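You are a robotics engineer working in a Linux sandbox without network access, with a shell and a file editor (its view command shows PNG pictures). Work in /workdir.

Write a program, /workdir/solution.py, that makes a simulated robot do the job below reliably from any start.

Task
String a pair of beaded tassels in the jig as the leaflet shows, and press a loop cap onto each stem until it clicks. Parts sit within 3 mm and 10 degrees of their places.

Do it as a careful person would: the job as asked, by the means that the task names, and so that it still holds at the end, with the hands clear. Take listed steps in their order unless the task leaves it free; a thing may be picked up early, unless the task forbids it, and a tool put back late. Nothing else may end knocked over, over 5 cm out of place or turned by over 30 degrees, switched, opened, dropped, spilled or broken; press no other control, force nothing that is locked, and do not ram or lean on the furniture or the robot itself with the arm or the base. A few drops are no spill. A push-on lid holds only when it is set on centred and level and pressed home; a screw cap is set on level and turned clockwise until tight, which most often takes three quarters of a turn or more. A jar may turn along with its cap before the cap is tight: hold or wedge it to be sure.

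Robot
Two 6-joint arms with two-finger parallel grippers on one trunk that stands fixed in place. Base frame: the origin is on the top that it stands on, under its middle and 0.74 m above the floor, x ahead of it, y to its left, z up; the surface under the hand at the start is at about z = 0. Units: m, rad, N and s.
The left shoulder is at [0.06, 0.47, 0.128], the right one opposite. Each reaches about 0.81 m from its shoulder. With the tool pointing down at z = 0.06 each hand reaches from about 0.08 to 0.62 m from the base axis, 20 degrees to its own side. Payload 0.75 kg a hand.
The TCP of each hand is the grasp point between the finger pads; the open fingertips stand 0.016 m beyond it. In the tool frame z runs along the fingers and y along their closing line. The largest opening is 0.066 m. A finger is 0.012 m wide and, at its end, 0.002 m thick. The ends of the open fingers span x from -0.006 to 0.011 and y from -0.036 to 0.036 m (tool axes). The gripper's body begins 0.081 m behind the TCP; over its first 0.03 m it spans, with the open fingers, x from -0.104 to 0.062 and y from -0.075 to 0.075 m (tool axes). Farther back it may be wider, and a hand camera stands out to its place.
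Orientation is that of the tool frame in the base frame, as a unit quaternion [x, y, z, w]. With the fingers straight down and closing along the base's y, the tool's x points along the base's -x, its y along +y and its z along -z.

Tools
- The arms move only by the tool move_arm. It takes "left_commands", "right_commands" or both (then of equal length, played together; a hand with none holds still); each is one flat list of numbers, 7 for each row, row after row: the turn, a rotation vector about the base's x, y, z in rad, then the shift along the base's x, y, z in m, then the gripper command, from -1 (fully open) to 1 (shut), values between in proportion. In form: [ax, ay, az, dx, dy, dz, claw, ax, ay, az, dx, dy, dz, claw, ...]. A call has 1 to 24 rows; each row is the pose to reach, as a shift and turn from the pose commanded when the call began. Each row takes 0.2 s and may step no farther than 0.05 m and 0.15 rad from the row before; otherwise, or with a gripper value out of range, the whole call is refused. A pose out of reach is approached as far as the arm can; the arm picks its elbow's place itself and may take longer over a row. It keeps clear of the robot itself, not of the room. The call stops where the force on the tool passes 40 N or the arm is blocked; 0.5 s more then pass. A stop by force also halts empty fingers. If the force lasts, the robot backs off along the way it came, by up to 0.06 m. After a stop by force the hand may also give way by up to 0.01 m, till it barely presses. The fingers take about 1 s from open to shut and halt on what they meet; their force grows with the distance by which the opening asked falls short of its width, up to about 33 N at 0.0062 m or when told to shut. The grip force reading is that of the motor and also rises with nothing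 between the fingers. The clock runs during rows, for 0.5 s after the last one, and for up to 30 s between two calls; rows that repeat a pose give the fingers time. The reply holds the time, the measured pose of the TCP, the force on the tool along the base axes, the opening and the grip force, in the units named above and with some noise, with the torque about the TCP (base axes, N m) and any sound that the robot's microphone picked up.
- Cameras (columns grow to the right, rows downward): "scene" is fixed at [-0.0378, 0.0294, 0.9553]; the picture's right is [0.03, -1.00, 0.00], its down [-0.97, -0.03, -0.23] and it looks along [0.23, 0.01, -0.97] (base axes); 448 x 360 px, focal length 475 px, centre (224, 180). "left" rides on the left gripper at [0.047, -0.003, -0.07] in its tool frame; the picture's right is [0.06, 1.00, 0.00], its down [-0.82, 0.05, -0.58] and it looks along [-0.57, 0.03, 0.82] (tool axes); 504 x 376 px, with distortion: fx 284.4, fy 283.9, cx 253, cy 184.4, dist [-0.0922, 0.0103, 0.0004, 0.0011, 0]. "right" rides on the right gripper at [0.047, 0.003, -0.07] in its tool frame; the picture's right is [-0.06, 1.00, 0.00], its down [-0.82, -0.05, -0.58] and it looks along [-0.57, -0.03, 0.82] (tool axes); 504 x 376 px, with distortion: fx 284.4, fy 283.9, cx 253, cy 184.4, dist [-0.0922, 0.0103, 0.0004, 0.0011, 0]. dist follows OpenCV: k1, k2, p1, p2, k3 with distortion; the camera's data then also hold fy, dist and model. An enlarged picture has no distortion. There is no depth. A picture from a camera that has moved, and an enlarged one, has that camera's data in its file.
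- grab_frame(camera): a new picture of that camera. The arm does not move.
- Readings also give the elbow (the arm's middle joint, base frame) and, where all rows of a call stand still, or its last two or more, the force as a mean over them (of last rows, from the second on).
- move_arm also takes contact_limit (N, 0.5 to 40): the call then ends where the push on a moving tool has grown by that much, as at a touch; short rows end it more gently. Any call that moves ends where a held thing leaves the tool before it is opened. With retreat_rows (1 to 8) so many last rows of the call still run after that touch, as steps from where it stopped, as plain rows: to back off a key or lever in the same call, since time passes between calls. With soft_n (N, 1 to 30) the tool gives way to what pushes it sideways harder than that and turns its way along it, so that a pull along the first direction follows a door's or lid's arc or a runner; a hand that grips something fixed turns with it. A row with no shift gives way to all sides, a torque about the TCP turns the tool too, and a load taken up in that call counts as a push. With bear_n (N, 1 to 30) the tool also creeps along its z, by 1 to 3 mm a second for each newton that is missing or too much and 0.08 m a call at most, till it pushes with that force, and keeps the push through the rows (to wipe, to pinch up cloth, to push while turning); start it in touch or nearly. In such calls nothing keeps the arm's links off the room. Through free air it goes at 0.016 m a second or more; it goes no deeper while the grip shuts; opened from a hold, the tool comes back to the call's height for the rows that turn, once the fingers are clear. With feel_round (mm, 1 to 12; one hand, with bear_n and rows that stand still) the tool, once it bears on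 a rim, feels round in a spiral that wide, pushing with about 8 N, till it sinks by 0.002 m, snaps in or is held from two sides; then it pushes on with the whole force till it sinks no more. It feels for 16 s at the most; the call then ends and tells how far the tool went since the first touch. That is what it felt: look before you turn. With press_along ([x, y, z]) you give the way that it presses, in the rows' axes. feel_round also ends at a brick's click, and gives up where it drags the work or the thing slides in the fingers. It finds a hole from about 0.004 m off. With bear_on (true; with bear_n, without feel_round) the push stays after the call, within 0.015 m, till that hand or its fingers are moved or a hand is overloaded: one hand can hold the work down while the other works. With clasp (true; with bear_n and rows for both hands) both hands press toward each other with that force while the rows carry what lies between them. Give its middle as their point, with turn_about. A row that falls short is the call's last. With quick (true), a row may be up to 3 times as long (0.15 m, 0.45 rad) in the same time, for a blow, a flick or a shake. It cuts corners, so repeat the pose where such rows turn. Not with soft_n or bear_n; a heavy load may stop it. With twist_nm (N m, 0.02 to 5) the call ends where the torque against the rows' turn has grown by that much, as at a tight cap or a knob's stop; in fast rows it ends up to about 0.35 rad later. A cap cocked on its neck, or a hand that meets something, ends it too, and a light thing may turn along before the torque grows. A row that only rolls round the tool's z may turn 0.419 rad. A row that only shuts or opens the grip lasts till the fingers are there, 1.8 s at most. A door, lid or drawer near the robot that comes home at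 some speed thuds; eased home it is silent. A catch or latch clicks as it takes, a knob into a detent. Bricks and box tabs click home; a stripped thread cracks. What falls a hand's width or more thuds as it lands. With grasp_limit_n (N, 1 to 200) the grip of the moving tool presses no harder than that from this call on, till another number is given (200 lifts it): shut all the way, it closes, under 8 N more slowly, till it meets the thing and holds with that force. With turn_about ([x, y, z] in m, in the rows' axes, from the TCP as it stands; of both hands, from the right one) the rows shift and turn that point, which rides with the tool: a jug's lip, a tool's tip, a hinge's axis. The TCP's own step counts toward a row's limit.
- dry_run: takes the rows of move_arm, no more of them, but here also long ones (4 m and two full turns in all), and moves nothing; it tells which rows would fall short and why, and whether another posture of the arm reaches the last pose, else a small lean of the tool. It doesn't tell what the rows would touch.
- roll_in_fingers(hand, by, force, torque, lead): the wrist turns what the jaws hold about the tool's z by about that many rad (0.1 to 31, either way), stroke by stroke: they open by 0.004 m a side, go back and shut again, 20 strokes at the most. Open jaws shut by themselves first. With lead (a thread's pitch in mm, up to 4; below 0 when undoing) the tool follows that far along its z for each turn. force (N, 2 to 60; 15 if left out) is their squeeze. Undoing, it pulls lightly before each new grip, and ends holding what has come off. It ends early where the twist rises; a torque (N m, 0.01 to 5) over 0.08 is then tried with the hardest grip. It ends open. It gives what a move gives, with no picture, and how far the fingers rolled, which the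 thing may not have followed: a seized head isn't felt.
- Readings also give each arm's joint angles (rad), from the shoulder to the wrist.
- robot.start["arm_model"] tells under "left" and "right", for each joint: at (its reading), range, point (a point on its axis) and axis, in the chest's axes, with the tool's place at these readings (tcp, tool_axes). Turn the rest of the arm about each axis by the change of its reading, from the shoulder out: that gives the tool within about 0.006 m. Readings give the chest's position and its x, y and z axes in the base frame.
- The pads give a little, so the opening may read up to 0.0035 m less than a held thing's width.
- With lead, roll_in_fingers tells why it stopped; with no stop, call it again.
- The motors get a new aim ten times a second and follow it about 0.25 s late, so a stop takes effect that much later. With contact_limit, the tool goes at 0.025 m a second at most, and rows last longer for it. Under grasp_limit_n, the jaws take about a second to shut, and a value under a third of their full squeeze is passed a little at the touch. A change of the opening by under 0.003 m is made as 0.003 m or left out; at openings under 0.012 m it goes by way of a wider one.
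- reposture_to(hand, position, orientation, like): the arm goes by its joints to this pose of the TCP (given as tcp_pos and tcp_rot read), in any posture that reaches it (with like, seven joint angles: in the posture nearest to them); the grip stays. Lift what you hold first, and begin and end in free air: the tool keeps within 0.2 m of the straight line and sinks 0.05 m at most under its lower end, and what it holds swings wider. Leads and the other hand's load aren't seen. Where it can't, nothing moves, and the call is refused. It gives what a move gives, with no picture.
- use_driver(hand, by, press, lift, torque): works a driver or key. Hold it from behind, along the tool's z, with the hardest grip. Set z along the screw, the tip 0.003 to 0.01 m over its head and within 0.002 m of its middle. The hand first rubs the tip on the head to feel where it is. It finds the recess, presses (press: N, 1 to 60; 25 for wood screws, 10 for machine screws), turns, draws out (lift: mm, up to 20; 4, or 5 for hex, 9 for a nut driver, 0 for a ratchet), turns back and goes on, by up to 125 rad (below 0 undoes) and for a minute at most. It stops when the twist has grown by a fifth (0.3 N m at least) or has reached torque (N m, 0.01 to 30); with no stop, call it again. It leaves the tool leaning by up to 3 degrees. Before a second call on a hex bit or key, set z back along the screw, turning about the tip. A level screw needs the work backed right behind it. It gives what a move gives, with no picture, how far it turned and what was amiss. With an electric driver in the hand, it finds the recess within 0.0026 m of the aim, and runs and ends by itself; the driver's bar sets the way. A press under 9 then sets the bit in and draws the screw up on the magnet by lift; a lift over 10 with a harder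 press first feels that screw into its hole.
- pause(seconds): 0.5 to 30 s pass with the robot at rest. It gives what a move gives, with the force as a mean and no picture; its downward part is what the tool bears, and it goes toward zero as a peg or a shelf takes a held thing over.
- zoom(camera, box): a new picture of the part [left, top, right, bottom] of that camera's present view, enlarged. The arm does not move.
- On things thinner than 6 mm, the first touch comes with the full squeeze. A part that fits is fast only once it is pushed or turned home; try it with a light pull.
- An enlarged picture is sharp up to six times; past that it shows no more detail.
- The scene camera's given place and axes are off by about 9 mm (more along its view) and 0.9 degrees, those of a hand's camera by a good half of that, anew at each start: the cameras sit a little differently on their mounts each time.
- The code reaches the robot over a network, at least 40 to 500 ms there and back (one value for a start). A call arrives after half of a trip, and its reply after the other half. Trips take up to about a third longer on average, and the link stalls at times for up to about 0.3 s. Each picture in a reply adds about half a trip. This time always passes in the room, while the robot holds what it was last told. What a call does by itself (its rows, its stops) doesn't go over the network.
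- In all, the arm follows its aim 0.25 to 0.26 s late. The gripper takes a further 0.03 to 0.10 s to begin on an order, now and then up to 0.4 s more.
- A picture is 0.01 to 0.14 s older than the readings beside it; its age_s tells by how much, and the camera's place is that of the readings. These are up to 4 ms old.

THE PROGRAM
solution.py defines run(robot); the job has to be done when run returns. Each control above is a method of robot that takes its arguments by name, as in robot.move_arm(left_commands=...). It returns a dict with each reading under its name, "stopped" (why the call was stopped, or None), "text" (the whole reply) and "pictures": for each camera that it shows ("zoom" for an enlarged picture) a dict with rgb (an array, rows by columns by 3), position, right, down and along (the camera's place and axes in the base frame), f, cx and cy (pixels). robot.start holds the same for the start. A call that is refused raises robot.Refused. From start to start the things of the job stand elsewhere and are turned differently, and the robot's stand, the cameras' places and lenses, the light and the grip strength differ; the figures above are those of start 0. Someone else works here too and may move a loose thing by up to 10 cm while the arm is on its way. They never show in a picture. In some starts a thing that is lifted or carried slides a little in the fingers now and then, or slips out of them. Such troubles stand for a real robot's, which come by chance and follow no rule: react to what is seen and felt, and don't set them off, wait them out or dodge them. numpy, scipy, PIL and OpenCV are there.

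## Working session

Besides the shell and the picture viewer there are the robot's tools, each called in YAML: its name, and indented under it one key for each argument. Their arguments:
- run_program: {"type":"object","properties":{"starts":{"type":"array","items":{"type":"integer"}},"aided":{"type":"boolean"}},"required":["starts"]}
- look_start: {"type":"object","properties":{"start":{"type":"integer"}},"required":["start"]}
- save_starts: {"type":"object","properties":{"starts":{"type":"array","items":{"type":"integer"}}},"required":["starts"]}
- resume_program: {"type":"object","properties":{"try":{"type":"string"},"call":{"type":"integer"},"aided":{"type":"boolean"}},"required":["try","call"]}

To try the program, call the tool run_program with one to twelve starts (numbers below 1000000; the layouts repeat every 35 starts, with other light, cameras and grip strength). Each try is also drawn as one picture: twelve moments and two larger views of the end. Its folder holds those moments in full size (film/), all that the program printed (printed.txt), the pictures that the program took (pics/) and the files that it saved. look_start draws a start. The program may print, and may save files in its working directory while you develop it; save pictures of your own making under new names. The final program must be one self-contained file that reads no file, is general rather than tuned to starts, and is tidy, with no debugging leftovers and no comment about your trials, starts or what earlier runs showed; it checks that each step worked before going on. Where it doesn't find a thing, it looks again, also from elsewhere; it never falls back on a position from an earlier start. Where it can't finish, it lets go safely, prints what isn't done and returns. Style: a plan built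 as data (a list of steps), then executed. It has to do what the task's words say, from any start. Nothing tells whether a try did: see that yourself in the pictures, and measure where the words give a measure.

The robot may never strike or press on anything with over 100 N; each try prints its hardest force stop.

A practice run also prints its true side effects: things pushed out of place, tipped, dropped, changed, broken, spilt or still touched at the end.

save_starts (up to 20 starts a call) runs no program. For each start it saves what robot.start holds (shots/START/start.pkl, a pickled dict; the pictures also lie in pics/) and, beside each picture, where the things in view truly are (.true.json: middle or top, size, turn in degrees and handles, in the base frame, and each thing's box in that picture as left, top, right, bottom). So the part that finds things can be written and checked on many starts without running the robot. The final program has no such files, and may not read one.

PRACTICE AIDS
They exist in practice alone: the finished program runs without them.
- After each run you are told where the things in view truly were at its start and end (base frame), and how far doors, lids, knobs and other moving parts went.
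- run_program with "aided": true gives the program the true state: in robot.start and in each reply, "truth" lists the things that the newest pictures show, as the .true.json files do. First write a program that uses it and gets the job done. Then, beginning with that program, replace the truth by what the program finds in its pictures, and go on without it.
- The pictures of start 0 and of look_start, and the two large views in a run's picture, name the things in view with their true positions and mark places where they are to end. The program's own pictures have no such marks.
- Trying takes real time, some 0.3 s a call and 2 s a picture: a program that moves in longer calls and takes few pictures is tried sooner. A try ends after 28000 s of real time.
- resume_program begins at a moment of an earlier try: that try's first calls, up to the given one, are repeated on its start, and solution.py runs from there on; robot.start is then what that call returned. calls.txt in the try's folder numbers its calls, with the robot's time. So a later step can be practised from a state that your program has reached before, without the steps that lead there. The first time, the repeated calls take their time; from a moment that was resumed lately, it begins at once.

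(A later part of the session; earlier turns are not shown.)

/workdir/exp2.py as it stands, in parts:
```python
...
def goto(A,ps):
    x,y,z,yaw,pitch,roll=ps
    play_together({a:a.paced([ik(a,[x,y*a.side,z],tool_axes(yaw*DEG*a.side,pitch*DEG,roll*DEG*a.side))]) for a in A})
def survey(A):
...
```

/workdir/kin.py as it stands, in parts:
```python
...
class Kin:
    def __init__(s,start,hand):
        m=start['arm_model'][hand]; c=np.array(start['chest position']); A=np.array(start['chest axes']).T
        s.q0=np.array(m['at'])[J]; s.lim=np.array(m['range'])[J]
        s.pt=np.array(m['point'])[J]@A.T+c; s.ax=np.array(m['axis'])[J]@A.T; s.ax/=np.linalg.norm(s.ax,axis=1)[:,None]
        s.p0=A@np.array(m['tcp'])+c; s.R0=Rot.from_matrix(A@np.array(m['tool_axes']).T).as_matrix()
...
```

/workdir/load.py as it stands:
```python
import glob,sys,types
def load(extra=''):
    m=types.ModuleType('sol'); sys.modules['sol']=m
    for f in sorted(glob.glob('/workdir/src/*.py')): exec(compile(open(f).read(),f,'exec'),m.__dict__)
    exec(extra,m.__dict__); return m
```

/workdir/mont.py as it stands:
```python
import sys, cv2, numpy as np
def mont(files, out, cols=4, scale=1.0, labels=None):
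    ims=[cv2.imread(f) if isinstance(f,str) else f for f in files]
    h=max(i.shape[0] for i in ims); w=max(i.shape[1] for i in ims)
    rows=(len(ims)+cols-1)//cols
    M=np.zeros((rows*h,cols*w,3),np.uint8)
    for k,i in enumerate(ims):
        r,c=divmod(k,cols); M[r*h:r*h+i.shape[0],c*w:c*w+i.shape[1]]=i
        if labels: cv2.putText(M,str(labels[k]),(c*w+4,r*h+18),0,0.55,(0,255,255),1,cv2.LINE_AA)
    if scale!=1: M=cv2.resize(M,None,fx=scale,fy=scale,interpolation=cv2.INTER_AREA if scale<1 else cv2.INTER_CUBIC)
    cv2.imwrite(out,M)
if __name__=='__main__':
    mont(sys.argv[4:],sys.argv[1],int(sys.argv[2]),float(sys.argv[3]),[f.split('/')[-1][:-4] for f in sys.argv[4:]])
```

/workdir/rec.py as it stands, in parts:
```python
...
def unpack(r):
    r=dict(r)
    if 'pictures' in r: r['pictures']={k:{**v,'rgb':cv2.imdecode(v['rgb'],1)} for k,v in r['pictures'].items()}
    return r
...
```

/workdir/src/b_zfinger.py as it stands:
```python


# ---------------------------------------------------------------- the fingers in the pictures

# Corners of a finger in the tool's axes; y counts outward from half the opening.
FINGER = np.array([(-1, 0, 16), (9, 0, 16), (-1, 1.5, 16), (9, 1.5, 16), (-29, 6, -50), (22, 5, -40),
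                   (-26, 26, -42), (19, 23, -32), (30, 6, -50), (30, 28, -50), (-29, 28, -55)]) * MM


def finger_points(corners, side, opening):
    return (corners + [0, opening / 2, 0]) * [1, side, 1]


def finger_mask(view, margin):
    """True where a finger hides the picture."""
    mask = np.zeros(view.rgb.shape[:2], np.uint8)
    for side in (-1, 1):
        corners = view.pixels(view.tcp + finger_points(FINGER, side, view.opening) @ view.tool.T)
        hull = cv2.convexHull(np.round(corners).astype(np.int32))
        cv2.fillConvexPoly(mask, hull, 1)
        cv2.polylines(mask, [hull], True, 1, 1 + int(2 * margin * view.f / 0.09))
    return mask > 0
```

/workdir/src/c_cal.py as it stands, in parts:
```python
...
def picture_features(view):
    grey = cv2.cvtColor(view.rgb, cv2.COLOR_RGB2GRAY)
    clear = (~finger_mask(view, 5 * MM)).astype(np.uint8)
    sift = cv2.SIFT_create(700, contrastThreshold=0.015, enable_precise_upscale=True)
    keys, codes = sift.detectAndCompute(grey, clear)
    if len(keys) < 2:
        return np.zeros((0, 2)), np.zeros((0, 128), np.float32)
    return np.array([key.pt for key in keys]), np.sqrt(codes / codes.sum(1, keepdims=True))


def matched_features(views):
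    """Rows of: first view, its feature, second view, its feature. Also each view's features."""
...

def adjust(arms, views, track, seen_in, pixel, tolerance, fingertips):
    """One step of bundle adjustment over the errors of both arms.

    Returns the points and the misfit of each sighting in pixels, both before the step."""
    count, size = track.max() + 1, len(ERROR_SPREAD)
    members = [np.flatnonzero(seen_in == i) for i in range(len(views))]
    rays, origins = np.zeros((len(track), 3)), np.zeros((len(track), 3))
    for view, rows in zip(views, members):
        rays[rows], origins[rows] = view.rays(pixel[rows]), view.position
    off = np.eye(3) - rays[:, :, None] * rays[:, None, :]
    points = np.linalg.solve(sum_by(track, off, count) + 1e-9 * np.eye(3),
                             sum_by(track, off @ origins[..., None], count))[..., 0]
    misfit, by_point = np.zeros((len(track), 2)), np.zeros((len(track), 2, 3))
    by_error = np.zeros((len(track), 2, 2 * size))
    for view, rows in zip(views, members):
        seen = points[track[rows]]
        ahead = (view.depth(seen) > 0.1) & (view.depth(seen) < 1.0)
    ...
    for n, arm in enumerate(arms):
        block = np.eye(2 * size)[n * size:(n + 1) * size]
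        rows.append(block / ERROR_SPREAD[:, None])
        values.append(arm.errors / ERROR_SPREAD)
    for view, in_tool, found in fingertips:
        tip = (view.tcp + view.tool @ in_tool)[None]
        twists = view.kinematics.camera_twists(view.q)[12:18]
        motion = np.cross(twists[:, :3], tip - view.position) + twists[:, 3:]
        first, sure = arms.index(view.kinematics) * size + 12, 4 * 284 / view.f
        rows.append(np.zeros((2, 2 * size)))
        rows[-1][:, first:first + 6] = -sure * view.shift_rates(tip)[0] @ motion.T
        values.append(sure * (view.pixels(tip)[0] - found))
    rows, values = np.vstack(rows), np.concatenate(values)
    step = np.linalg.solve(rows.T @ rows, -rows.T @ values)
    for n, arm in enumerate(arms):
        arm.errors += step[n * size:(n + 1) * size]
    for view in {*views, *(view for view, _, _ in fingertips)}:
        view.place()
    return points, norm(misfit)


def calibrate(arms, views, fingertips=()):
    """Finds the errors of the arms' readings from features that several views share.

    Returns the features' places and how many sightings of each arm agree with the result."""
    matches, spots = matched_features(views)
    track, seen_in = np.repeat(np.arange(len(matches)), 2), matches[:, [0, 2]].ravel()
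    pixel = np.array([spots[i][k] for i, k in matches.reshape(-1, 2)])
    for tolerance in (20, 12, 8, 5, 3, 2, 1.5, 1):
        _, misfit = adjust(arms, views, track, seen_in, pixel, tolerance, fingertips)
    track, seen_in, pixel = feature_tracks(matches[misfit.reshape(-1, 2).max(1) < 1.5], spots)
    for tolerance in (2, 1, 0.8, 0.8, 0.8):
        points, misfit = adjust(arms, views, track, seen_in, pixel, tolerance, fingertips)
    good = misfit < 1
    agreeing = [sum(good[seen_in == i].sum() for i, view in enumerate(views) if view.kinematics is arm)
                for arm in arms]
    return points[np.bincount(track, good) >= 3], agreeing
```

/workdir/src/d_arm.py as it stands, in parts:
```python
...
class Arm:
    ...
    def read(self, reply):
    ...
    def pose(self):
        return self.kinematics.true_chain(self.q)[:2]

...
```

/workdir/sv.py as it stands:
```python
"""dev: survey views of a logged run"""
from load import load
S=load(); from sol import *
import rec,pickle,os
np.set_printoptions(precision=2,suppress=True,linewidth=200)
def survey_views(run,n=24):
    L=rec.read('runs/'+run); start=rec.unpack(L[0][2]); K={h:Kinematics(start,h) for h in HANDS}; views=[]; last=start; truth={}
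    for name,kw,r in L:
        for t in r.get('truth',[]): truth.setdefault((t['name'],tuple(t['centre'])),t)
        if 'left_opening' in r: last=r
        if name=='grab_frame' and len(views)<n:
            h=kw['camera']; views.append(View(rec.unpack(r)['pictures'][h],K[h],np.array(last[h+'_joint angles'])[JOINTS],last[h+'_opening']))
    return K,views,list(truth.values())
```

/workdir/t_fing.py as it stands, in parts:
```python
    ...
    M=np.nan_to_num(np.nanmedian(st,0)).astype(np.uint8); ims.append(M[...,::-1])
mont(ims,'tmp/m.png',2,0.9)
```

```bash
cd /workdir; mkdir -p old; cp src/*.py old/; rm src/b_zfinger.py
cat > src/a_base.py <<'E'
"""Strings a pair of beaded tassels in the jig and presses a loop cap onto each stem."""
import copy
import itertools
from collections import namedtuple

import cv2
import numpy as np
from scipy import ndimage
from scipy.spatial.transform import Rotation

MM = 0.001
DEG = np.pi / 180
X, Y, UP = np.eye(3)
HANDS = ("left", "right")


class Trouble(Exception):
    """A step did not go as it should."""


# ---------------------------------------------------------------- geometry

def norm(v):
    return np.sqrt(np.sum(np.square(v), axis=-1))


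def unit(v):
    return np.asarray(v) / np.maximum(norm(v), 1e-12)[..., None]


def turn(vector):
    """Rotation matrix of a rotation vector, or a stack of them."""
    vector = np.asarray(vector, float)
    return Rotation.from_rotvec(vector.reshape(-1, 3)).as_matrix().reshape(vector.shape + (3,))


def turn_of(matrix):
    """Rotation vector of a rotation matrix."""
    return Rotation.from_matrix(matrix).as_rotvec()


def about(axis, angle):
    """Rotation matrices about the base's x (0), y (1) or z (2)."""
    i, j = (axis + 1) % 3, (axis + 2) % 3
    matrix = np.zeros(np.shape(angle) + (3, 3))
    matrix[..., axis, axis] = 1
    matrix[..., i, i] = matrix[..., j, j] = np.cos(angle)
    matrix[..., j, i] = np.sin(angle)
    matrix[..., i, j] = -matrix[..., j, i]
    return matrix


def swing(start, end):
    """The least rotation that takes one direction to another."""
    return turn(unit(np.cross(start, end) + 1e-9 * X) * angle_between(start, end)[..., None])


def angle_between(a, b):
    return np.arccos(np.clip(np.sum(unit(a) * unit(b), axis=-1), -1, 1))


def heading(angle):
    return np.stack([np.cos(angle), np.sin(angle), np.zeros_like(angle)], -1)


def tool_axes(yaw, pitch=0.0, roll=0.0):
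    """Fingers down, camera on the side away from yaw; a positive pitch lifts the camera's side."""
    return about(2, yaw) @ about(1, pitch) @ about(0, roll) @ np.diag([-1.0, 1, -1])


def grid(*ranges):
    """Every combination of the values, one a row."""
    return np.stack(np.meshgrid(*ranges, indexing="ij"), -1).reshape(-1, len(ranges))
E
cat > src/b_kin.py <<'E'


# ---------------------------------------------------------------- arm model

JOINTS = [0, 1, 3, 4, 5, 6]
# Errors of an arm's readings: joint zeros, base turn and shift, camera turn and shift.
ERROR_SPREAD = np.repeat([0.01, 0.04, 0.008, 0.005, 0.007, 0.004], 3)
Chain = namedtuple("Chain", "tcp tool elbow wrist axes")


class Kinematics:
    """One arm: where its motors say it is, and where that truly is."""

    def __init__(self, start, hand):
        model = start["arm_model"][hand]
        points = np.array(model["point"])[JOINTS] + start["chest position"]
        at = np.array(model["at"])[JOINTS]
        tcp = np.add(model["tcp"], start["chest position"])
        tool = Rotation.from_matrix(np.array(model["tool_axes"]).T).as_matrix()
        self.limits = np.array(model["range"])[JOINTS]
        self.shoulder = points[1]
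        self.upper_arm = (points[2] - points[1]) @ about(2, -at[0]) @ about(1, at[1]) * [1, 0, 1]
        self.forearm, self.hand = norm(points[4] - points[2]), norm(tcp - points[4])
        position, axes = camera_pose(start["pictures"][hand])
        self.mount = (position - tcp) @ tool, tool.T @ axes
        self.errors = np.zeros(len(ERROR_SPREAD))

    def read_chain(self, q):
        """The arm as its motors tell it, for one posture or a stack of them."""
        links = [about(2, -q[..., 0])]
        for i, (axis, sense) in enumerate([(1, 1), (1, 1), (2, -1), (1, 1), (2, -1)], 1):
            links.append(links[-1] @ about(axis, sense * q[..., i]))
        elbow = self.shoulder + links[1] @ self.upper_arm
        wrist = elbow + links[2][..., 2] * self.forearm
        axes = [-links[0][..., 2], links[1][..., 1], links[2][..., 1],
                -links[3][..., 2], links[4][..., 1], -links[5][..., 2]]
        return Chain(wrist + links[5][..., 2] * self.hand, links[5], elbow, wrist, np.stack(axes, -2))

    def read_posture(self, tcp, tool):
        """Inverse of read_chain, with the elbow up and the wrist bent down; nan out of reach."""
        x, y, z = np.moveaxis(tcp - tool[..., 2] * self.hand - self.shoulder, -1, 0)
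        out, upper = np.hypot(x, y), norm(self.upper_arm)
        crook = np.arctan2(self.upper_arm[0], self.upper_arm[2])
        cosine = (out ** 2 + z ** 2 - upper ** 2 - self.forearm ** 2) / (2 * upper * self.forearm)
        bend = np.arccos(np.where(np.abs(cosine) < 1, cosine, np.nan))
        rise = np.arctan2(out, z) - np.arctan2(self.forearm * np.sin(bend), upper + self.forearm * cosine)
        m = about(1, -rise - bend) @ about(2, -np.arctan2(y, x)) @ tool
        return np.stack([-np.arctan2(y, x), rise - crook, bend + crook,
                         -np.arctan2(m[..., 1, 2], m[..., 0, 2]), np.arccos(np.clip(m[..., 2, 2], -1, 1)),
                         -np.arctan2(m[..., 2, 1], -m[..., 2, 0])], -1)

    def base(self):
        lean = turn(self.errors[6:9])
        return lean, self.shoulder + self.errors[9:12] - lean @ self.shoulder

    def chain(self, q):
        """The arm as it truly is."""
        (lean, shift), read = self.base(), self.read_chain(q + self.errors[:6])
        tcp, elbow, wrist = (point @ lean.T + shift for point in (read.tcp, read.elbow, read.wrist))
        return Chain(tcp, lean @ read.tool, elbow, wrist, read.axes @ lean.T)

    def posture(self, tcp, tool):
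        """Joint readings that truly put the tool at a pose."""
        lean, shift = self.base()
        return self.read_posture((tcp - shift) @ lean, lean.T @ tool) - self.errors[:6]

    def carry(self, rotation, shift):
        """Expresses the arm in another frame."""
        lean = rotation @ self.base()[0]
        self.errors[9:12] = rotation @ (self.shoulder + self.errors[9:12]) + shift - self.shoulder
        self.errors[6:9] = turn_of(lean)

    def camera_in_tool(self):
        return self.mount[0] + self.errors[15:18], turn(self.errors[12:15]) @ self.mount[1]

    def camera_twists(self, q):
        """Turn and shift of the camera for a unit of each error."""
        chain, none, each = self.chain(q), np.zeros((3, 3)), np.eye(3)
        position = chain.tcp + chain.tool @ self.camera_in_tool()[0]
        pivots = np.array([self.shoulder] * 2 + [chain.elbow] + [chain.wrist] * 3)
        return np.vstack([np.c_[chain.axes, np.cross(chain.axes, position - pivots)],
                          np.c_[each, np.cross(each, position - self.shoulder)], np.c_[none, each],
                          np.c_[chain.tool.T, none], np.c_[none, chain.tool.T]])


# ---------------------------------------------------------------- pictures

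# Corners of a finger in the tool's axes, y counted outward from half the opening; the tip first.
FINGER = np.array([(8.7, 0, 15.3), (-1, 0, 16), (8.7, 1.7, 15.3), (-1, 1.7, 16), (-29, 6, -50), (22, 5, -40),
                   (-26, 26, -42), (19, 23, -32), (30, 6, -50), (30, 28, -50), (-29, 28, -55)]) * MM


def finger_points(corners, side, opening):
    return (corners + Y * opening / 2) * [1, side, 1]


def camera_pose(picture):
    axes = np.c_[picture["right"], picture["down"], picture["along"]]
    return np.array(picture["position"], float), Rotation.from_matrix(axes).as_matrix()


def sample(image, pixels):
    """Bilinear values at rows of pixels; zero outside."""
    return cv2.remap(image, pixels.astype(np.float32), None, cv2.INTER_LINEAR)


class View:
    """A picture of a hand's camera, free of distortion, with the camera's true pose."""

    def __init__(self, picture, kinematics, opening):
        self.kinematics, self.opening = kinematics, opening
        self.rgb, self.f = np.ascontiguousarray(picture["rgb"]), float(picture["f"])
        self.centre = np.array([picture["cx"], picture["cy"]]) - 0.5
        if picture.get("dist") is not None:
            lens = self.lens()
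            lens[1, 1] = picture.get("fy", self.f)
            maps = cv2.initUndistortRectifyMap(lens, np.array(picture["dist"], float), None, self.lens(),
                                               self.rgb.shape[1::-1], cv2.CV_32FC1)
            self.rgb = cv2.remap(self.rgb, *maps, cv2.INTER_CUBIC, borderMode=cv2.BORDER_REPLICATE)
        position, axes = camera_pose(picture)
        tool = axes @ kinematics.mount[1].T
        self.q = kinematics.read_posture(position - tool @ kinematics.mount[0], tool)
        self.place()

    def place(self):
        self.tcp, self.tool = self.kinematics.chain(self.q)[:2]
        position, axes = self.kinematics.camera_in_tool()
        self.position, self.axes = self.tcp + self.tool @ position, self.tool @ axes

    def lens(self):
        return np.array([[self.f, 0, self.centre[0]], [0, self.f, self.centre[1]], [0, 0, 1]])

    def depth(self, points):
        return (points - self.position) @ self.axes[:, 2]

    def pixels(self, points):
        local = (points - self.position) @ self.axes
        return self.centre + self.f * local[..., :2] / np.maximum(local[..., 2:], MM)

    def rays(self, pixels):
        flat = (np.asarray(pixels, float) - self.centre) / self.f
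        return unit(np.concatenate([flat, np.ones_like(flat[..., :1])], -1) @ self.axes.T)

    def shift_rates(self, points):
        """Pixels that each point moves for a unit of shift along x, y and z."""
        local = (points - self.position) @ self.axes
        rates = self.axes.T[:2] - local[:, :2, None] / local[:, 2:, None] * self.axes[:, 2]
        return rates * self.f / local[:, 2:, None]

    def free(self, margin):
        """1 where no finger hides the picture."""
        mask = np.ones(self.rgb.shape[:2], np.uint8)
        for side in (-1, 1):
            corners = self.pixels(self.tcp + finger_points(FINGER, side, self.opening) @ self.tool.T)
            hull = cv2.convexHull(np.round(corners).astype(np.int32))
            cv2.fillConvexPoly(mask, hull, 0)
            cv2.polylines(mask, [hull], True, 0, 1 + int(2 * margin * self.f / 0.09))
        return mask

    def shows(self, points, margin=2 * MM):
        return sample(self.free(margin), self.pixels(np.reshape(points, (1, -1, 3))))[0] > 0
E
python3 - <<'E'
s=open('/workdir/src/c_cal.py').read()
s=s.replace('''    clear = (~finger_mask(view, 5 * MM)).astype(np.uint8)
''','').replace('grey, clear)','grey, view.free(5 * MM))')
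s=s.replace('''def adjust(''','''def find_fingertips(views):
    """Rows of a view, a fingertip in the tool's axes and its pixel, from views of one camera."""
    grey = np.percentile([view.rgb.mean(2) for view in views], 85, axis=0).astype(np.float32)
    view, found = views[0], []
    for side in (-1, 1):
        tip = finger_points(FINGER[0], side, view.opening)
        left, top = np.round(view.pixels(view.tcp + view.tool @ tip)).astype(int) - 45
        around = grey[top:top + 90, left:left + 90]
        rows, columns = np.nonzero(around < np.percentile(around, [2, 90]).mean())
        corner = np.argmin(rows + 0.6 * side * columns)
        guess = np.float32([[[left + columns[corner], top + rows[corner]]]])
        found.append((view, tip, cv2.cornerSubPix(grey, guess, (7, 7), (-1, -1), (3, 30, 0.01))[0, 0]))
    return found


def adjust(''')
s=s.replace('''        first, sure = arms.index(view.kinematics) * size + 12, 4 * 284 / view.f
''','''        first = arms.index(view.kinematics) * size + 12
''').replace('-sure * view','-3 * view').replace('sure * (view','3 * (view')
s=s.replace('''    for view in {*views, *(view for view, _, _ in fingertips)}:''','''    for view in views:''')
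s=s.replace('''def calibrate(arms, views, fingertips=()):''','''def calibrate(arms, views):''')
s=s.replace('''    matches, spots = matched_features(views)
''','''    fingertips = [tip for arm in arms for tip in find_fingertips([v for v in views if v.kinematics is arm])]
    matches, spots = matched_features(views)
''')
open('/workdir/src/c_cal.py','w').write(s)
s=open('/workdir/sv.py').read()
s=s.replace(",K[h],np.array(last[h+'_joint angles'])[JOINTS],last",",K[h],last")
open('/workdir/sv.py','w').write(s)
E
cat > t_k.py <<'E'
from sv import *
import time
for run in ['009_start1','009_start15','008_start22','008_start3']:
    K,views,T=survey_views(run); L=rec.read('runs/'+run); d=[]
    for n,kw,r in L[1:]:
        if n=='move_arm':
            k=K['left']; q=k.read_posture(np.array(r['left_tcp_pos']),Rotation.from_quat(r['left_tcp_rot']).as_matrix()); d.append(q-np.array(r['left_joint angles'])[JOINTS])
    print(np.mean(d,0)*1e3,np.std(d,0)*1e3,k.upper_arm*1e3,k.forearm,k.hand)
    t=time.time(); P,ag=calibrate(list(K.values()),views); print(len(P),ag,time.time()-t)
    for h in HANDS: print(K[h].errors*1e3)
q=views[3].q; c=k.chain(q); print(k.posture(c.tcp,c.tool)-q)
E
python3 t_k.py
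```

```text
[ 0.22 -0.78  0.48 -0.12 -0.14  0.75] [1.08 0.85 1.23 1.34 1.24 1.57] [ 59.56   0.   300.01] 0.30001439965441656 0.19972325853540443
466 [np.int64(1872), np.int64(1496)] 3.2502284049987793
[-14.7    0.89  -3.43  61.16  -8.98  11.37   0.23   1.97   9.41   0.64   1.95   0.9    0.68  -4.12  -2.02  -5.31   4.32   9.69]
[ 12.3    7.58 -11.02 -45.73 -11.03 -15.63  -2.38  -1.98  -7.87  -0.64  -1.95  -0.89  -0.91   4.75   1.4   -3.34  -0.87  -1.55]
[ 0.64 -0.15  0.85 -0.43 -0.79  1.21] [0.77 0.78 0.93 1.19 1.07 1.03] [ 59.58  -0.   300.07] 0.29998136608796216 0.19971447118323696
297 [np.int64(1335), np.int64(1055)] 2.4165546894073486
[  7.02  -8.16   1.43 -31.13  -8.14  24.2    2.69  10.82  -4.49   0.33  -1.     1.82   3.42   3.76  -1.32  -1.88   2.84   0.24]
[ -8.27   3.06  -2.34  56.99   9.33  -9.36  -7.07 -10.82   5.3   -0.34   1.    -1.82   8.49   3.63  -4.14  -3.89   1.81   4.69]
[ 0.16  0.18 -0.88  0.35  0.39  1.02] [0.63 0.65 0.92 1.02 1.06 1.14] [ 59.52   0.   300.02] 0.29998641635914114 0.19972205686903985
274 [np.int64(1007), np.int64(1245)] 2.4973597526550293
[ -2.37  -1.09   1.18  -2.92  14.91 -16.35  -0.52   8.55   1.52   0.2   -1.14   1.28  -0.44   2.63  -1.53   5.47   2.69  -1.28]
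[  1.62   5.96   3.35  -3.8   -2.79 -18.9   -2.56  -8.55  -1.04  -0.2    1.14  -1.28  -1.27   5.25   7.78  -1.4    4.99  -0.96]
[ 0.77 -0.21  0.54 -0.21 -0.26  1.54] [1.25 0.78 0.98 1.13 1.28 1.51] [ 59.54  -0.   300.09] 0.29998193278929314 0.19972566184644377
487 [np.int64(2053), np.int64(1440)] 2.5673766136169434
[  3.55 -11.12   2.04 -14.83 -20.6  -24.52   4.84   5.68  -2.27  -4.13   0.92  -1.95  -5.56   6.16   4.42  -2.07   0.23   4.33]
[ 11.97   3.69   8.51 -44.95  34.23  49.11  -0.15  -5.68  -7.66   4.13  -0.92   1.95   3.03  -3.02   2.87  -3.18   3.3   -2.89]
[ 0. -0.  0.  0.  0.  0.]
```

```bash
cd /workdir; cat > src/c_fit.py <<'E'


# ---------------------------------------------------------------- fitting shapes to pictures

Pose = namedtuple("Pose", "position axes")
Fit = namedtuple("Fit", "position axes score doubt")


def circle(radius, z=0.0, lean=0.0, least=-2.0, count=16, x=0.0):
    """A rim, in mm, that shows where the camera's direction meets its leaning normal by least."""
    out = heading(np.arange(count) * 2 * np.pi / count)
    return np.c_[(out * radius + [x, 0, z]) * MM, np.cross(UP, out),
                 UP * np.cos(lean * DEG) + out * np.sin(lean * DEG), np.full(count, least), np.zeros(count)]


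def upturned(edges):
    return edges * ([1, -1, -1] * 3 + [1, 1])


def revolved(profile):
    """Points of a convex body turned from a profile of radii and heights in mm."""
    return np.vstack([circle(radius, z, count=48)[:, :3] for radius, z in profile])


def arc(radius, height, first, last, middle=0.0):
    angles = np.linspace(first, last, 2 + int((last - first) / 8)) * DEG
    return list(zip(radius * np.cos(angles), middle + height * np.sin(angles)))


class Shape:
    """Convex bodies, which show by their outlines, and edges.

    An edge's row holds a point, the tangent, a normal, how much that must face the camera,
    and the radius of the wire whose side it is."""

    def __init__(self, bodies, edges=(), spacing=1.2 * MM):
        self.bodies, self.edges, self.spacing = bodies, np.vstack([np.zeros((0, 11)), *edges]), spacing
        self.extent = norm(np.vstack([*bodies, self.edges[:, :3]])).max()

    def outline(self, pose, view):
        """Points on the edges that a view shows, and their normals in its picture."""
        edges = self.edges
        points = pose.position + edges[:, :3] @ pose.axes.T
        rays, tangents = unit(view.position - points), edges[:, 3:6] @ pose.axes.T
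        points = points + unit(np.cross(tangents, rays)) * edges[:, 10:]
        shown = np.sum(rays * (edges[:, 6:9] @ pose.axes.T), 1) > edges[:, 9]
        points, tangents = [points[shown]], [tangents[shown]]
        for body in self.bodies:
            body = pose.position + body @ pose.axes.T
            hull = cv2.convexHull(view.pixels(body).astype(np.float32), returnPoints=False)[:, 0]
            loop = body[np.r_[hull, hull[0]]]
            steps = np.diff(loop, axis=0)
            way = np.r_[0, np.cumsum(norm(np.cross(steps, unit(loop[1:] - view.position))))]
            marks = np.arange(self.spacing / 2, way[-1], self.spacing)
            points.append(np.stack([np.interp(marks, way, column) for column in loop.T], 1))
            tangents.append(steps[np.searchsorted(way, marks) - 1])
        points, tangents = np.vstack(points), np.vstack(tangents)
        flat = np.einsum("nij,nj->ni", view.shift_rates(points), tangents)
        return points, unit(flat[:, ::-1] * [1, -1])


def patch(view, point, radius, held=False):
    """The surroundings of a point as a view of their own, with a field of their edges.

    The field holds the cosine and sine of twice each edge's direction, times its strength."""
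    own, along = copy.copy(view), unit(point - view.position)
    distance, right = norm(point - view.position), unit(np.cross(view.axes[:, 1], along))
    sharpness = view.f / view.depth(point)
    own.scale = min(1.6 * sharpness, 6 / MM, 200 / radius)
    size = 2 * int(radius * own.scale) + 1
    own.axes, own.f = np.c_[right, np.cross(along, right), along], own.scale * distance
    own.centre, own.point = np.full(2, size // 2, float), point
    warp = view.lens() @ view.axes.T @ own.axes @ np.linalg.inv(own.lens())
    flags = cv2.INTER_CUBIC | cv2.WARP_INVERSE_MAP
    smooth = cv2.GaussianBlur(view.rgb, (0, 0), max(0.3, 0.4 * sharpness / own.scale))
    own.rgb = cv2.warpPerspective(smooth, warp, (size, size), flags=flags, borderMode=cv2.BORDER_REPLICATE)
    free = np.ones(view.rgb.shape[:2], np.uint8) if held else view.free(0.7 * MM)
    own.open = cv2.warpPerspective(free, warp, (size, size), flags=cv2.WARP_INVERSE_MAP)
    channels = np.float32([[0.33, 0.34, 0.33], [1, -1, 0], [0.5, 0.5, -1]])
    tones = cv2.GaussianBlur(cv2.transform(np.log(own.rgb + np.float32(12)), channels), (0, 0), 1.0)
    dx, dy = (cv2.Sobel(tones, cv2.CV_32F, *order, scale=1 / 8) for order in ((1, 0), (0, 1)))
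    twice = np.dstack([(dx * dx - dy * dy).sum(2), 2 * (dx * dy).sum(2)])
    strength, angle = np.sqrt(norm(twice)), np.arctan2(twice[..., 1], twice[..., 0]) / 2
    here = np.indices((size, size))[::-1].transpose(1, 2, 0)
    step = np.dstack([np.cos(angle), np.sin(angle)])
    crest = (strength >= sample(strength, here + step)) & (strength >= sample(strength, here - step))
    weight = crest * own.open * strength ** 2 / (strength ** 2 + 0.016 ** 2) * np.abs(step).max(2)
    own.field = (unit(twice) * weight[..., None]).astype(np.float32)
    return own


def nearest_edges(view, pixels, normals, width):
    """For each pixel: how far along its normal a like edge lies, and how surely there is one."""
    offsets = np.linspace(-2.5, 2.5, 2 * int(2.5 * width + 2) + 1) * width
    found = sample(view.field, pixels[:, None] + offsets[:, None] * normals[:, None])
    twice = np.c_[normals[:, 0] ** 2 - normals[:, 1] ** 2, 2 * normals[:, 0] * normals[:, 1]]
    likeness = np.maximum(np.einsum("nki,ni->nk", found, twice), 0) ** 3 / (np.sum(found ** 2, -1) + 1e-6)
    likeness *= np.exp(-0.5 * (offsets / width) ** 2) * (offsets[1] - offsets[0])
    total = likeness.sum(1)
    return likeness @ offsets / (total + 1e-6), np.minimum(total, 1)


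def fit(shape, guess, patches, widths=(1.2, 0.8, 0.6, 0.4, 0.3, 0.25, 0.25), leeway=(4 * MM, 20 * DEG)):
    """Draws a shape onto the edges in the patches, looking for them within each width (mm) in turn.

    leeway tells how far the guess may be off, in shift and in turn, as one number or three."""
    position, axes = guess[:2]
    spread = np.r_[np.broadcast_to(leeway[0], 3), np.broadcast_to(leeway[1], 3), [0.3 * MM] * 2 * len(patches)]
    slips = np.zeros((len(patches), 2))
    for width in widths:
        strayed = np.r_[position - guess.position, turn_of(axes @ guess.axes.T), slips.ravel()]
        rows, values, found, sought = [np.diag(1 / spread)], [-strayed / spread], 0, 1e-6
        for n, view in enumerate(patches):
            points, normals = shape.outline(Pose(position, axes), view)
            pixels = view.pixels(points) + slips[n] * view.scale
            reach = max(width * MM * view.scale, 1.0)
            offsets, surety = nearest_edges(view, pixels, normals, reach)
            rates = np.einsum("ni,nij->nj", normals, view.shift_rates(points))
            row = np.zeros((len(points), len(spread)))
            row[:, :6] = np.c_[rates, np.cross(points - position, rates)]
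            row[:, 6 + 2 * n:8 + 2 * n] = normals * view.scale
            weight = np.sqrt(surety) / reach
            rows.append(row * weight[:, None])
            values.append(1.2 * offsets * weight)
            found += surety.sum()
            sought += np.maximum(sample(view.open, pixels[None]), 0.3).sum()
        rows = np.vstack(rows)
        doubt = np.linalg.inv(rows.T @ rows)
        step = doubt @ (rows.T @ np.concatenate(values))
        position, axes, slips = position + step[:3], turn(step[3:6]) @ axes, slips + step[6:].reshape(-1, 2)
    return Fit(position, axes, found / sought, np.sqrt(np.diag(doubt)[:6]))


def search(shape, patches, orientations, leeway, keep=5):
    """The likeliest poses, among the orientations, near the point that the patches surround."""
    centre = patches[0].point
    shifts = grid(*[np.linspace(-reach, reach, 1 + 2 * min(8, int(reach / (0.7 * MM)))) for reach in leeway])
    scores = np.zeros((len(orientations), len(shifts)))
    for view in patches:
        shrink = min(1.0, 2 / MM / view.scale, 50 / (shape.extent * view.scale))
        field = cv2.resize(cv2.GaussianBlur(view.field, (0, 0), 1.2 / shrink), None, fx=shrink, fy=shrink)
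        half = int(1.3 * shape.extent * view.scale * shrink) + 2
        field = cv2.copyMakeBorder(field, half, half, half, half, cv2.BORDER_CONSTANT)
        places = ((view.pixels(centre + shifts) + 0.5) * shrink - 0.5)[None]
        for row, axes in zip(scores, orientations):
            points, normals = shape.outline(Pose(centre, axes), view)
            spots = np.clip(np.round((view.pixels(points) - view.pixels(centre)) * shrink), -half, half)
            template = np.zeros((2 * half + 1, 2 * half + 1, 2), np.float32)
            np.add.at(template, tuple((half + spots.astype(int)).T[::-1]),
                      np.c_[normals[:, 0] ** 2 - normals[:, 1] ** 2, 2 * normals[:, 0] * normals[:, 1]])
            row += sample(cv2.matchTemplate(field, template, cv2.TM_CCORR), places)[0] / shrink / len(points)
    return [Pose(centre + shifts[scores[i].argmax()], orientations[i]) for i in np.argsort(-scores.max(1))[:keep]]


def directions(count, lowest=-1.0):
    """Orientations whose z axes spread evenly from straight up down to a height of lowest."""
    z = np.linspace(1, lowest, count)
    return swing(UP, heading(np.arange(count) * 2.39996) * np.sqrt(1 - z ** 2)[:, None] + UP * z[:, None])
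E
cat > src/c_things.py <<'E'


# ---------------------------------------------------------------- the things

def bore(radius, mouth, z):
    """The rims of a countersunk hole in a top face."""
    return [circle(mouth, z, 0, 0.15), circle(radius, z - mouth + radius, -15, 0.6)]


def bead(profile, edges):
    """A shape with two like ends, from its upper half."""
    return Shape([revolved(profile + [(r, -z) for r, z in profile])], edges + [upturned(e) for e in edges])


def wire_ring(radius, thickness, z):
    """A ring that stands in the plane of x and z, without the part that is sunk in its holder."""
    flat = circle(radius, count=24)
    ring = flat[:, [0, 2, 1, 3, 5, 4, 6, 8, 7, 9, 10]]
    ring = ring[ring[:, 2] > -0.8 * radius * MM] + np.eye(11)[2] * z * MM
    return [ring + np.eye(11)[10] * side * thickness / 2 * MM for side in (-1, 1)]


def block(length, width, height, edges=()):
    """A box with its origin in the middle of its top."""
    corners = np.array([(1, 1, 0), (-1, 1, 0), (-1, -1, 0), (1, -1, 0)]) * [length / 2, width / 2, 0]
    rim = [[*(a + (b - a) * share), *unit(b - a), *UP, 0, 0]
           for a, b in zip(corners, np.roll(corners, 1, 0)) for share in np.linspace(0.05, 0.95, 25)]
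    return Shape([np.vstack([corners, corners - UP * height])], [np.array(rim), *edges], 8 * MM)


CAP_BODY = [revolved([(6.2, -7), (6.5, -6.6), (6.5, 3.5), (3.7, 7)])], [
    circle(3.7, 7, 20, 0.1), circle(6.5, 3.5, 70, 0), upturned(circle(6.3, 7, 0, 0))]
SHAPES = {
    "bell cap": Shape([revolved(arc(12.5, 16.3, 0, 77, -8))], bore(2, 3.2, 8) + [upturned(circle(12.5, 8, 0, 0))]),
    "silk ball": bead(arc(13, 12, 0, 75), bore(2, 3.2, 11.5)),
    "spacer": bead([(8.8, 0), (8.6, 3.5), (3.2, 4.5)], bore(2, 3.2, 4.5) + [circle(8.6, 3.5, 50, -0.3, 32)]),
    "drum bead": bead([(10, 6), (7, 11)], bore(2, 3.2, 11) + [circle(7, 11, 25, -0.1, 24), circle(10, 5.5, 90, 0.1, 32)]),
    "pearl": bead(arc(8.5, 8.5, 0, 55.5), bore(2, 3.2, 7) + [circle(4.8, 7, 15, 0.1)]),
    "loop cap": Shape(*CAP_BODY),
}
LOOPED_CAP = Shape(CAP_BODY[0], CAP_BODY[1] + wire_ring(4.2, 1.8, 11.9))
E
cat > viz.py <<'E'
import cv2,numpy as np
def draw(shape,pose,p,size=300,extra=None):
    im=np.ascontiguousarray(p.rgb[...,::-1]); k=size/im.shape[0]; im=cv2.resize(im,(size,size),interpolation=cv2.INTER_CUBIC)
    if extra=='field':
        e=cv2.resize(np.sqrt((p.field**2).sum(2)),(size,size))[...,None]; im=(im*(1-.7*e)+.7*e*np.array([255,255,0])).astype(np.uint8)
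    pts,_=shape.outline(pose,p)
    for u in (p.pixels(pts)+.5)*k-.5: cv2.circle(im,(int(u[0]*16),int(u[1]*16)),12,(0,0,255),-1,cv2.LINE_AA,4)
    return im
NAMES={'brass bell cap':'bell cap','pink silk ball':'silk ball','blue silk ball':'silk ball','stone spacer':'spacer','green drum bead':'drum bead','red drum bead':'drum bead','pearl bead':'pearl','brass loop cap':'loop cap'}
E
cat > t_fit.py <<'E'
from sv import *
from viz import *
from mont import mont
import time,sys
def shots_of(run):
    K,views,T=survey_views(run); P,ag=calibrate(list(K.values()),views); L=rec.read('runs/'+run); Z=[]
    for n,kw,r in L:
        if 'left_opening' in r: last=r
        if n=='zoom' and 'pictures' in r: Z.append(View(rec.unpack(r)['pictures']['zoom'],K[kw['camera']],last[kw['camera']+'_opening']))
    out=[]
    for t in T:
        if t['name'] not in NAMES: continue
        c=np.array(t['centre'])+[0,0,.004]
        V=[v for v in Z if v.f>1200 and norm(v.pixels(c)-np.array(v.rgb.shape[1::-1])/2)<130 and v.shows(c)[0]]
        if V: out.append((t,c,V))
    return out
if __name__=='__main__':
  ims=[];lab=[];res=[]
  for run in ['009_start1','009_start15']:
    for t,c,V in shots_of(run):
        name=NAMES[t['name']]; sh=SHAPES[name]; t0=time.time()
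        Ps=[patch(v,c,sh.extent+12*MM) for v in V]
        G=search(sh,Ps,directions(140) if 'cap' in name else directions(70,0),[9*MM,9*MM,6*MM])
        f=max((fit(sh,g,Ps) for g in G),key=lambda f:f.score)
        print(run[4:],name,len(V),t['tilt'],'->',round(angle_between(f.axes[:,2],UP)/DEG),(f.position-t['centre'])*1e3,round(f.score,2),f.doubt[:3]*1e3,round(time.time()-t0,1))
        res.append((name,f,V))
        ims.append(draw(sh,f,patch(V[0],f.position,sh.extent+4*MM),260,'field')); lab.append(name)
  pickle.dump(res,open('tmp/fits.pkl','wb')); o=np.argsort(lab,kind='stable')
  mont([ims[i] for i in o],'tmp/m.png',7)
E
python3 t_fit.py
```

```text
start1 bell cap 3 0 -> 1 [4.44 0.21 0.65] 0.38 [0.21 0.19 0.53] 1.8
start1 silk ball 4 0 -> 64 [ 4.26  0.11 -0.24] 0.49 [0.22 0.16 0.43] 1.3
start1 drum bead 4 0 -> 1 [4.67 1.16 0.98] 0.74 [0.17 0.2  0.36] 1.3
start1 spacer 4 35 -> 35 [4.34 1.42 1.41] 0.37 [0.31 0.23 0.59] 0.9
start1 bell cap 4 29 -> 25 [ 4.88 -0.46  2.13] 0.38 [0.16 0.16 0.44] 2.4
start1 silk ball 4 0 -> 0 [ 5.72  0.27 -1.24] 0.76 [0.16 0.18 0.34] 1.3
start1 spacer 2 0 -> 4 [ 5.98 -1.45  2.42] 0.53 [0.22 0.41 0.62] 0.5
start1 drum bead 3 90 -> 90 [ 6.07 -0.07 -1.27] 0.64 [0.25 0.3  0.47] 1.0
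start1 spacer 4 0 -> 5 [5.98 0.22 1.21] 0.52 [0.16 0.16 0.45] 1.0
start1 pearl 1 134 -> 46 [ 6.72 -0.84  0.46] 0.7 [0.57 0.5  1.3 ] 0.3
start1 loop cap 4 90 -> 87 [ 3.69 -5.2  -2.23] 0.55 [0.16 0.22 0.52] 1.6
start1 loop cap 4 0 -> 6 [ 5.75  0.24 -5.62] 0.55 [0.18 0.23 0.58] 1.2
start1 silk ball 4 0 -> 55 [ 4.74 -0.19  0.15] 0.45 [0.17 0.18 0.38] 0.9
start1 spacer 4 0 -> 6 [4.88 0.14 0.53] 0.48 [0.21 0.17 0.46] 0.7
start1 pearl 4 0 -> 1 [ 4.54 -1.18  0.36] 0.67 [0.26 0.16 0.46] 0.7
start15 bell cap 2 0 -> 1 [ 0.09 -1.13  2.55] 0.45 [0.35 0.25 0.67] 0.9
start15 silk ball 1 0 -> 86 [-3.44 -3.58  8.96] 0.44 [0.56 0.41 1.06] 0.2
start15 spacer 3 0 -> 4 [-0.83 -1.27  4.23] 0.54 [0.26 0.2  0.54] 0.5
start15 drum bead 4 0 -> 1 [-0.06 -1.1   2.97] 0.78 [0.16 0.16 0.33] 0.9
start15 spacer 2 34 -> 28 [-0.08 -1.28  1.94] 0.42 [0.46 0.24 0.7 ] 0.4
start15 pearl 3 0 -> 69 [-0.19 -1.5   2.87] 0.59 [0.18 0.22 0.58] 0.5
start15 bell cap 4 35 -> 31 [-0.03 -2.8   0.98] 0.44 [0.2  0.17 0.45] 1.8
start15 silk ball 2 0 -> 0 [ 0.28 -1.93 -0.31] 0.76 [0.22 0.32 0.45] 0.5
start15 spacer 3 0 -> 3 [ 0.34 -5.77  4.78] 0.61 [0.18 0.39 0.53] 0.5
start15 drum bead 1 180 -> 2 [-1.26 -4.43  1.89] 0.71 [0.67 0.73 0.73] 0.2
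start15 spacer 3 0 -> 2 [-3.07 -7.26  6.23] 0.62 [0.28 0.43 0.55] 0.5
start15 pearl 4 134 -> 67 [-0.84 -2.42  0.52] 0.59 [0.16 0.17 0.49] 0.7
start15 loop cap 2 90 -> 115 [ 5.04  5.09 -0.71] 0.41 [0.26 0.3  0.86] 0.6
```

View /workdir/tmp/m.png

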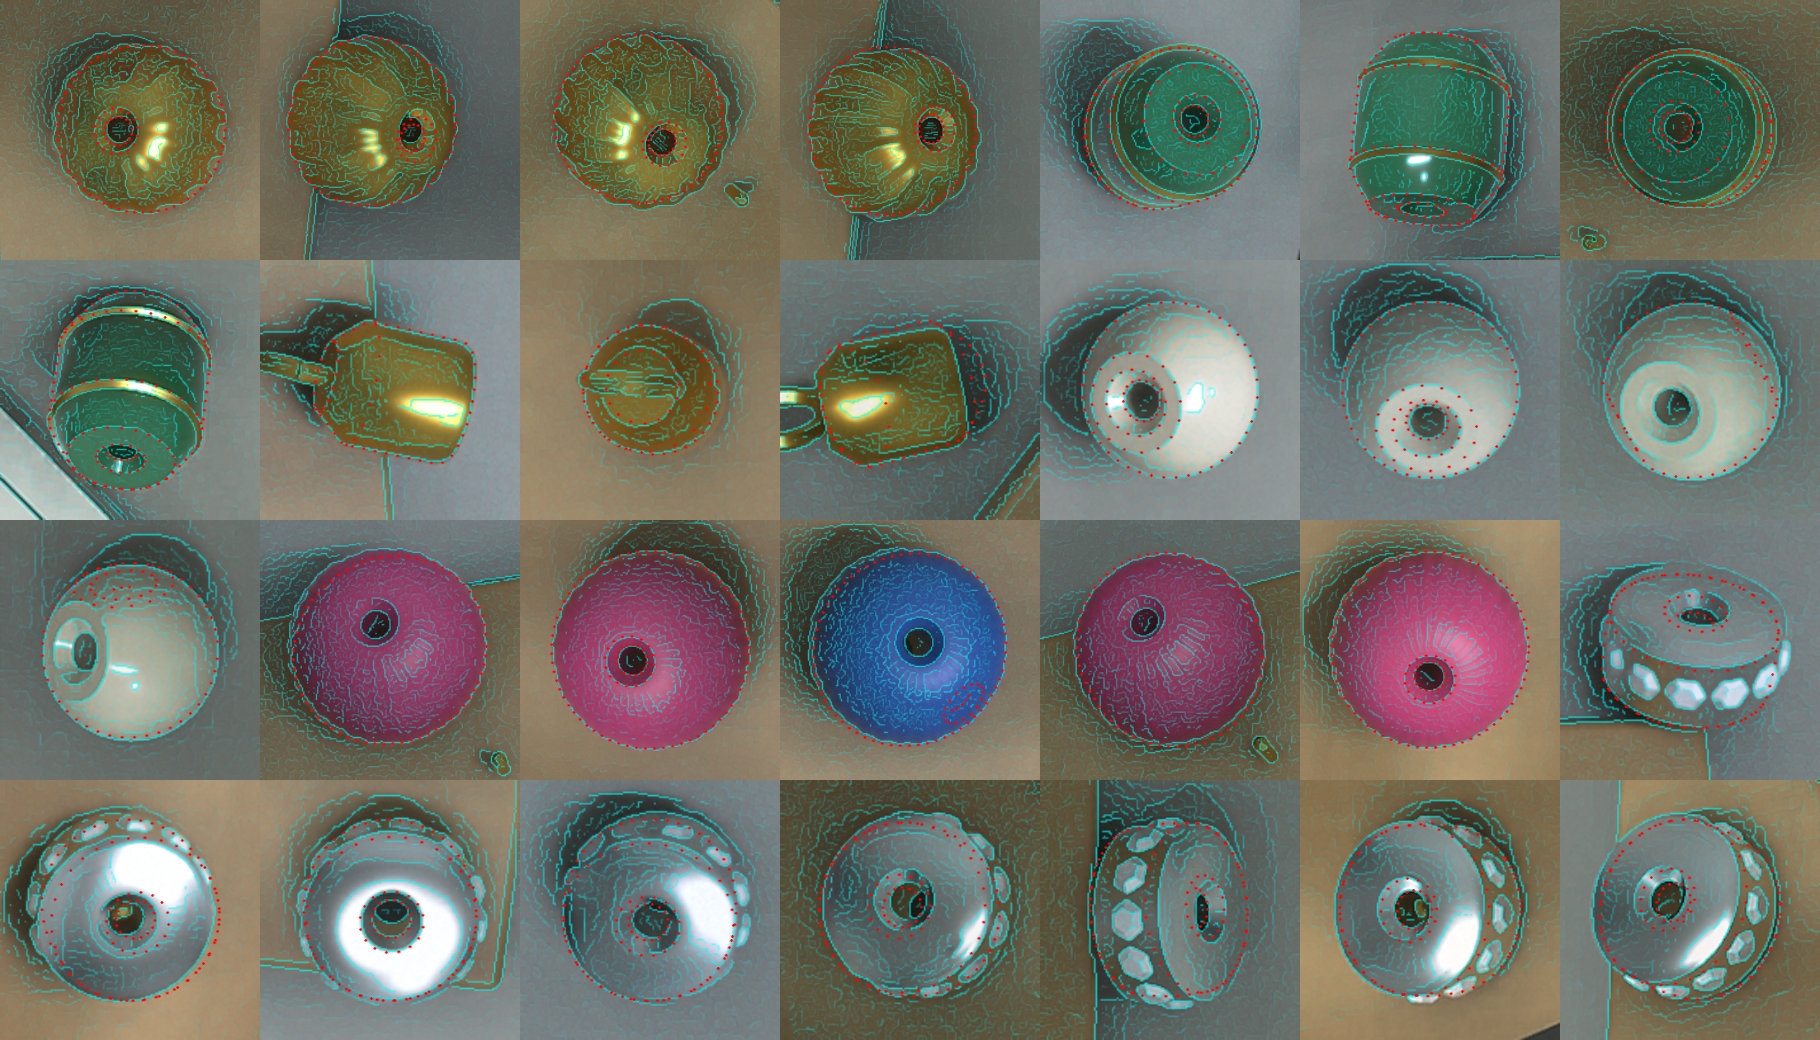

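```bash
cd /workdir; python3 - <<'E'
s=open('src/c_fit.py').read()
s=s.replace("circle(radius, z, count=48)","circle(radius, z, count=36)").replace("(last - first) / 8","(last - first) / 11")
s=s.replace("np.float32(12)","np.float32(25)").replace("0.016 ** 2","0.014 ** 2")
open('src/c_fit.py','w').write(s)
s=open('src/c_things.py').read()
s=s.replace('''def bore(radius, mouth, z):''','''def bore(radius, mouth, z, depth):''').replace("z - mouth + radius","z - depth")
s=s.replace("3.2, 8)","3.2, 8, 1.2)").replace("3.2, 11.5)","3.2, 11.5, 1.2)").replace("bore(2, 3.2, 4.5)","bore(2, 3.2, 4.5, 1.2)").replace("3.2, 11)","3.2, 11, 1.2)").replace("3.2, 7)","3.2, 7, 1.2)")
open('src/c_things.py','w').write(s)
E
cat > t_shape.py <<'E'
from t_fit import *
M={
'bell cap':(lambda R,H,lo,b,m,z,d:Shape([revolved(arc(R,H,0,np.degrees(np.arccos(m/R)),lo))],bore(b,m,z,d)+[upturned(circle(R,-lo,0,0))]),[12.2,16.3,-8,2,3.2,8,1.2]),
'silk ball':(lambda R,H,b,m,z,d:bead(arc(R,H,0,np.degrees(np.arccos(m/R))),bore(b,m,z,d)),[13,12,2,3.2,11.5,1.2]),
'spacer':(lambda R,r,h,b,m,z,d:bead([(R,0),(r,h),(m,z)],bore(b,m,z,d)+[circle(r,h,50,-.3,32)]),[9.2,8.9,3.5,2,3.2,4.5,1.2]),
'drum bead':(lambda R,h,r,z,b,m,d,g1,g2,G:bead([(R,h),(r,z)],bore(b,m,z,d)+[circle(r,z,25,-.1,24),circle(G,g1,90,.1,32),circle(G,g2,90,.1,32)]),[10,6,7,11,2,3.2,1.2,5,6.2,10.2]),
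'pearl':(lambda R,H,r,z,b,m,d:bead(arc(R,H,0,np.degrees(np.arcsin(min(1,z/H)))),bore(b,m,z,d)+[circle(r,z,15,.1)]),[8.5,8.5,4.8,7,2,3.2,1.2]),
'loop cap':(lambda R,lo,h,r,ring,th,rz:Shape([revolved([(R-.3,lo),(R,lo+.4),(R,h),(r,7)])],[circle(r,7,20,.1),circle(R,h,70,0),upturned(circle(R-.2,-lo,0,0))]+wire_ring(ring,th,rz)),[6.5,-7,3.5,3.7,4,1.8,11.5]),
}
def optimise(name,data,p=None):
    mk,p0=M[name]; p=np.array(p0 if p is None else p,float)
    def ev(p,w=(.35,.25,.2)):
        sh=mk(*p); F=[fit(sh,f,Ps,w) for f,Ps in data]; return np.mean([f.score for f in F]),F
    for step in (.4,.4,.2,.2,.1):
        best,F=ev(p,(.8,.5,.35,.25,.2)); data=[(f,d[1]) for f,d in zip(F,data)]; best=ev(p)[0]
        for i in range(len(p)):
            for s in (step,-step):
                q=p.copy(); q[i]+=s; e=ev(q)[0]
                if e>best: best,p=e,q; break
    print(name,p,round(best,3),flush=True); return mk(*p),list(zip(ev(p)[1],[d[1] for d in data]))
if __name__=='__main__':
  D={n:[] for n in M}
  for run in ['009_start1','009_start15']:
    for t,c,V in shots_of(run):
        name=NAMES[t['name']]; sh=SHAPES[name]
        if len(V)<2: continue
        Ps=[patch(v,c,sh.extent+12*MM) for v in V]
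        O=directions(300) if 'cap' in name else directions(300,0)
        O=O[np.abs(np.abs(O[:,2,2])-abs(np.cos(t['tilt']*DEG)))<(.03 if t['tilt']==0 else .12)]
        f=max((fit(sh,g,Ps) for g in search(sh,Ps,O,[9*MM,9*MM,6*MM])),key=lambda f:f.score)
        Ps=[patch(v,f.position,sh.extent+7*MM) for v in V]
        if name=='loop cap':
            f=max((fit(M[name][0](*M[name][1]),Pose(f.position,f.axes@about(2,a)),Ps) for a in np.arange(0,3.1,.3)),key=lambda f:f.score)
        D[name].append((f,Ps))
  ims=[]
  for n in M:
    sh,d=optimise(n,D[n][:6])
    V=[(f,p) for f,Ps in d for p in Ps]
    for k in np.linspace(0,len(V)-1,6).astype(int):
        f,p=V[k]; q=patch(p,f.position,sh.extent+2*MM,True); ims.append(draw(sh,f,q,270))
  mont(ims,'tmp/m.png',6)
E
python3 t_shape.py
```

```text
bell cap [12.9 17.5 -6.7  2.   3.2  8.   1.7] 0.451
silk ball [13.  12.5  1.9  3.1 11.4  1.2] 0.705
spacer [9.6 9.  3.8 1.9 3.1 4.7 1.4] 0.517
drum bead [10.3  5.9  7.  11.   1.9  3.1  1.1  6.1  6.1 10.3] 0.682
pearl [8.5 8.5 4.9 7.  1.9 3.1 1.2] 0.696
loop cap [ 6.3 -6.9  3.7  3.9  4.   1.8 11.4] 0.526
```

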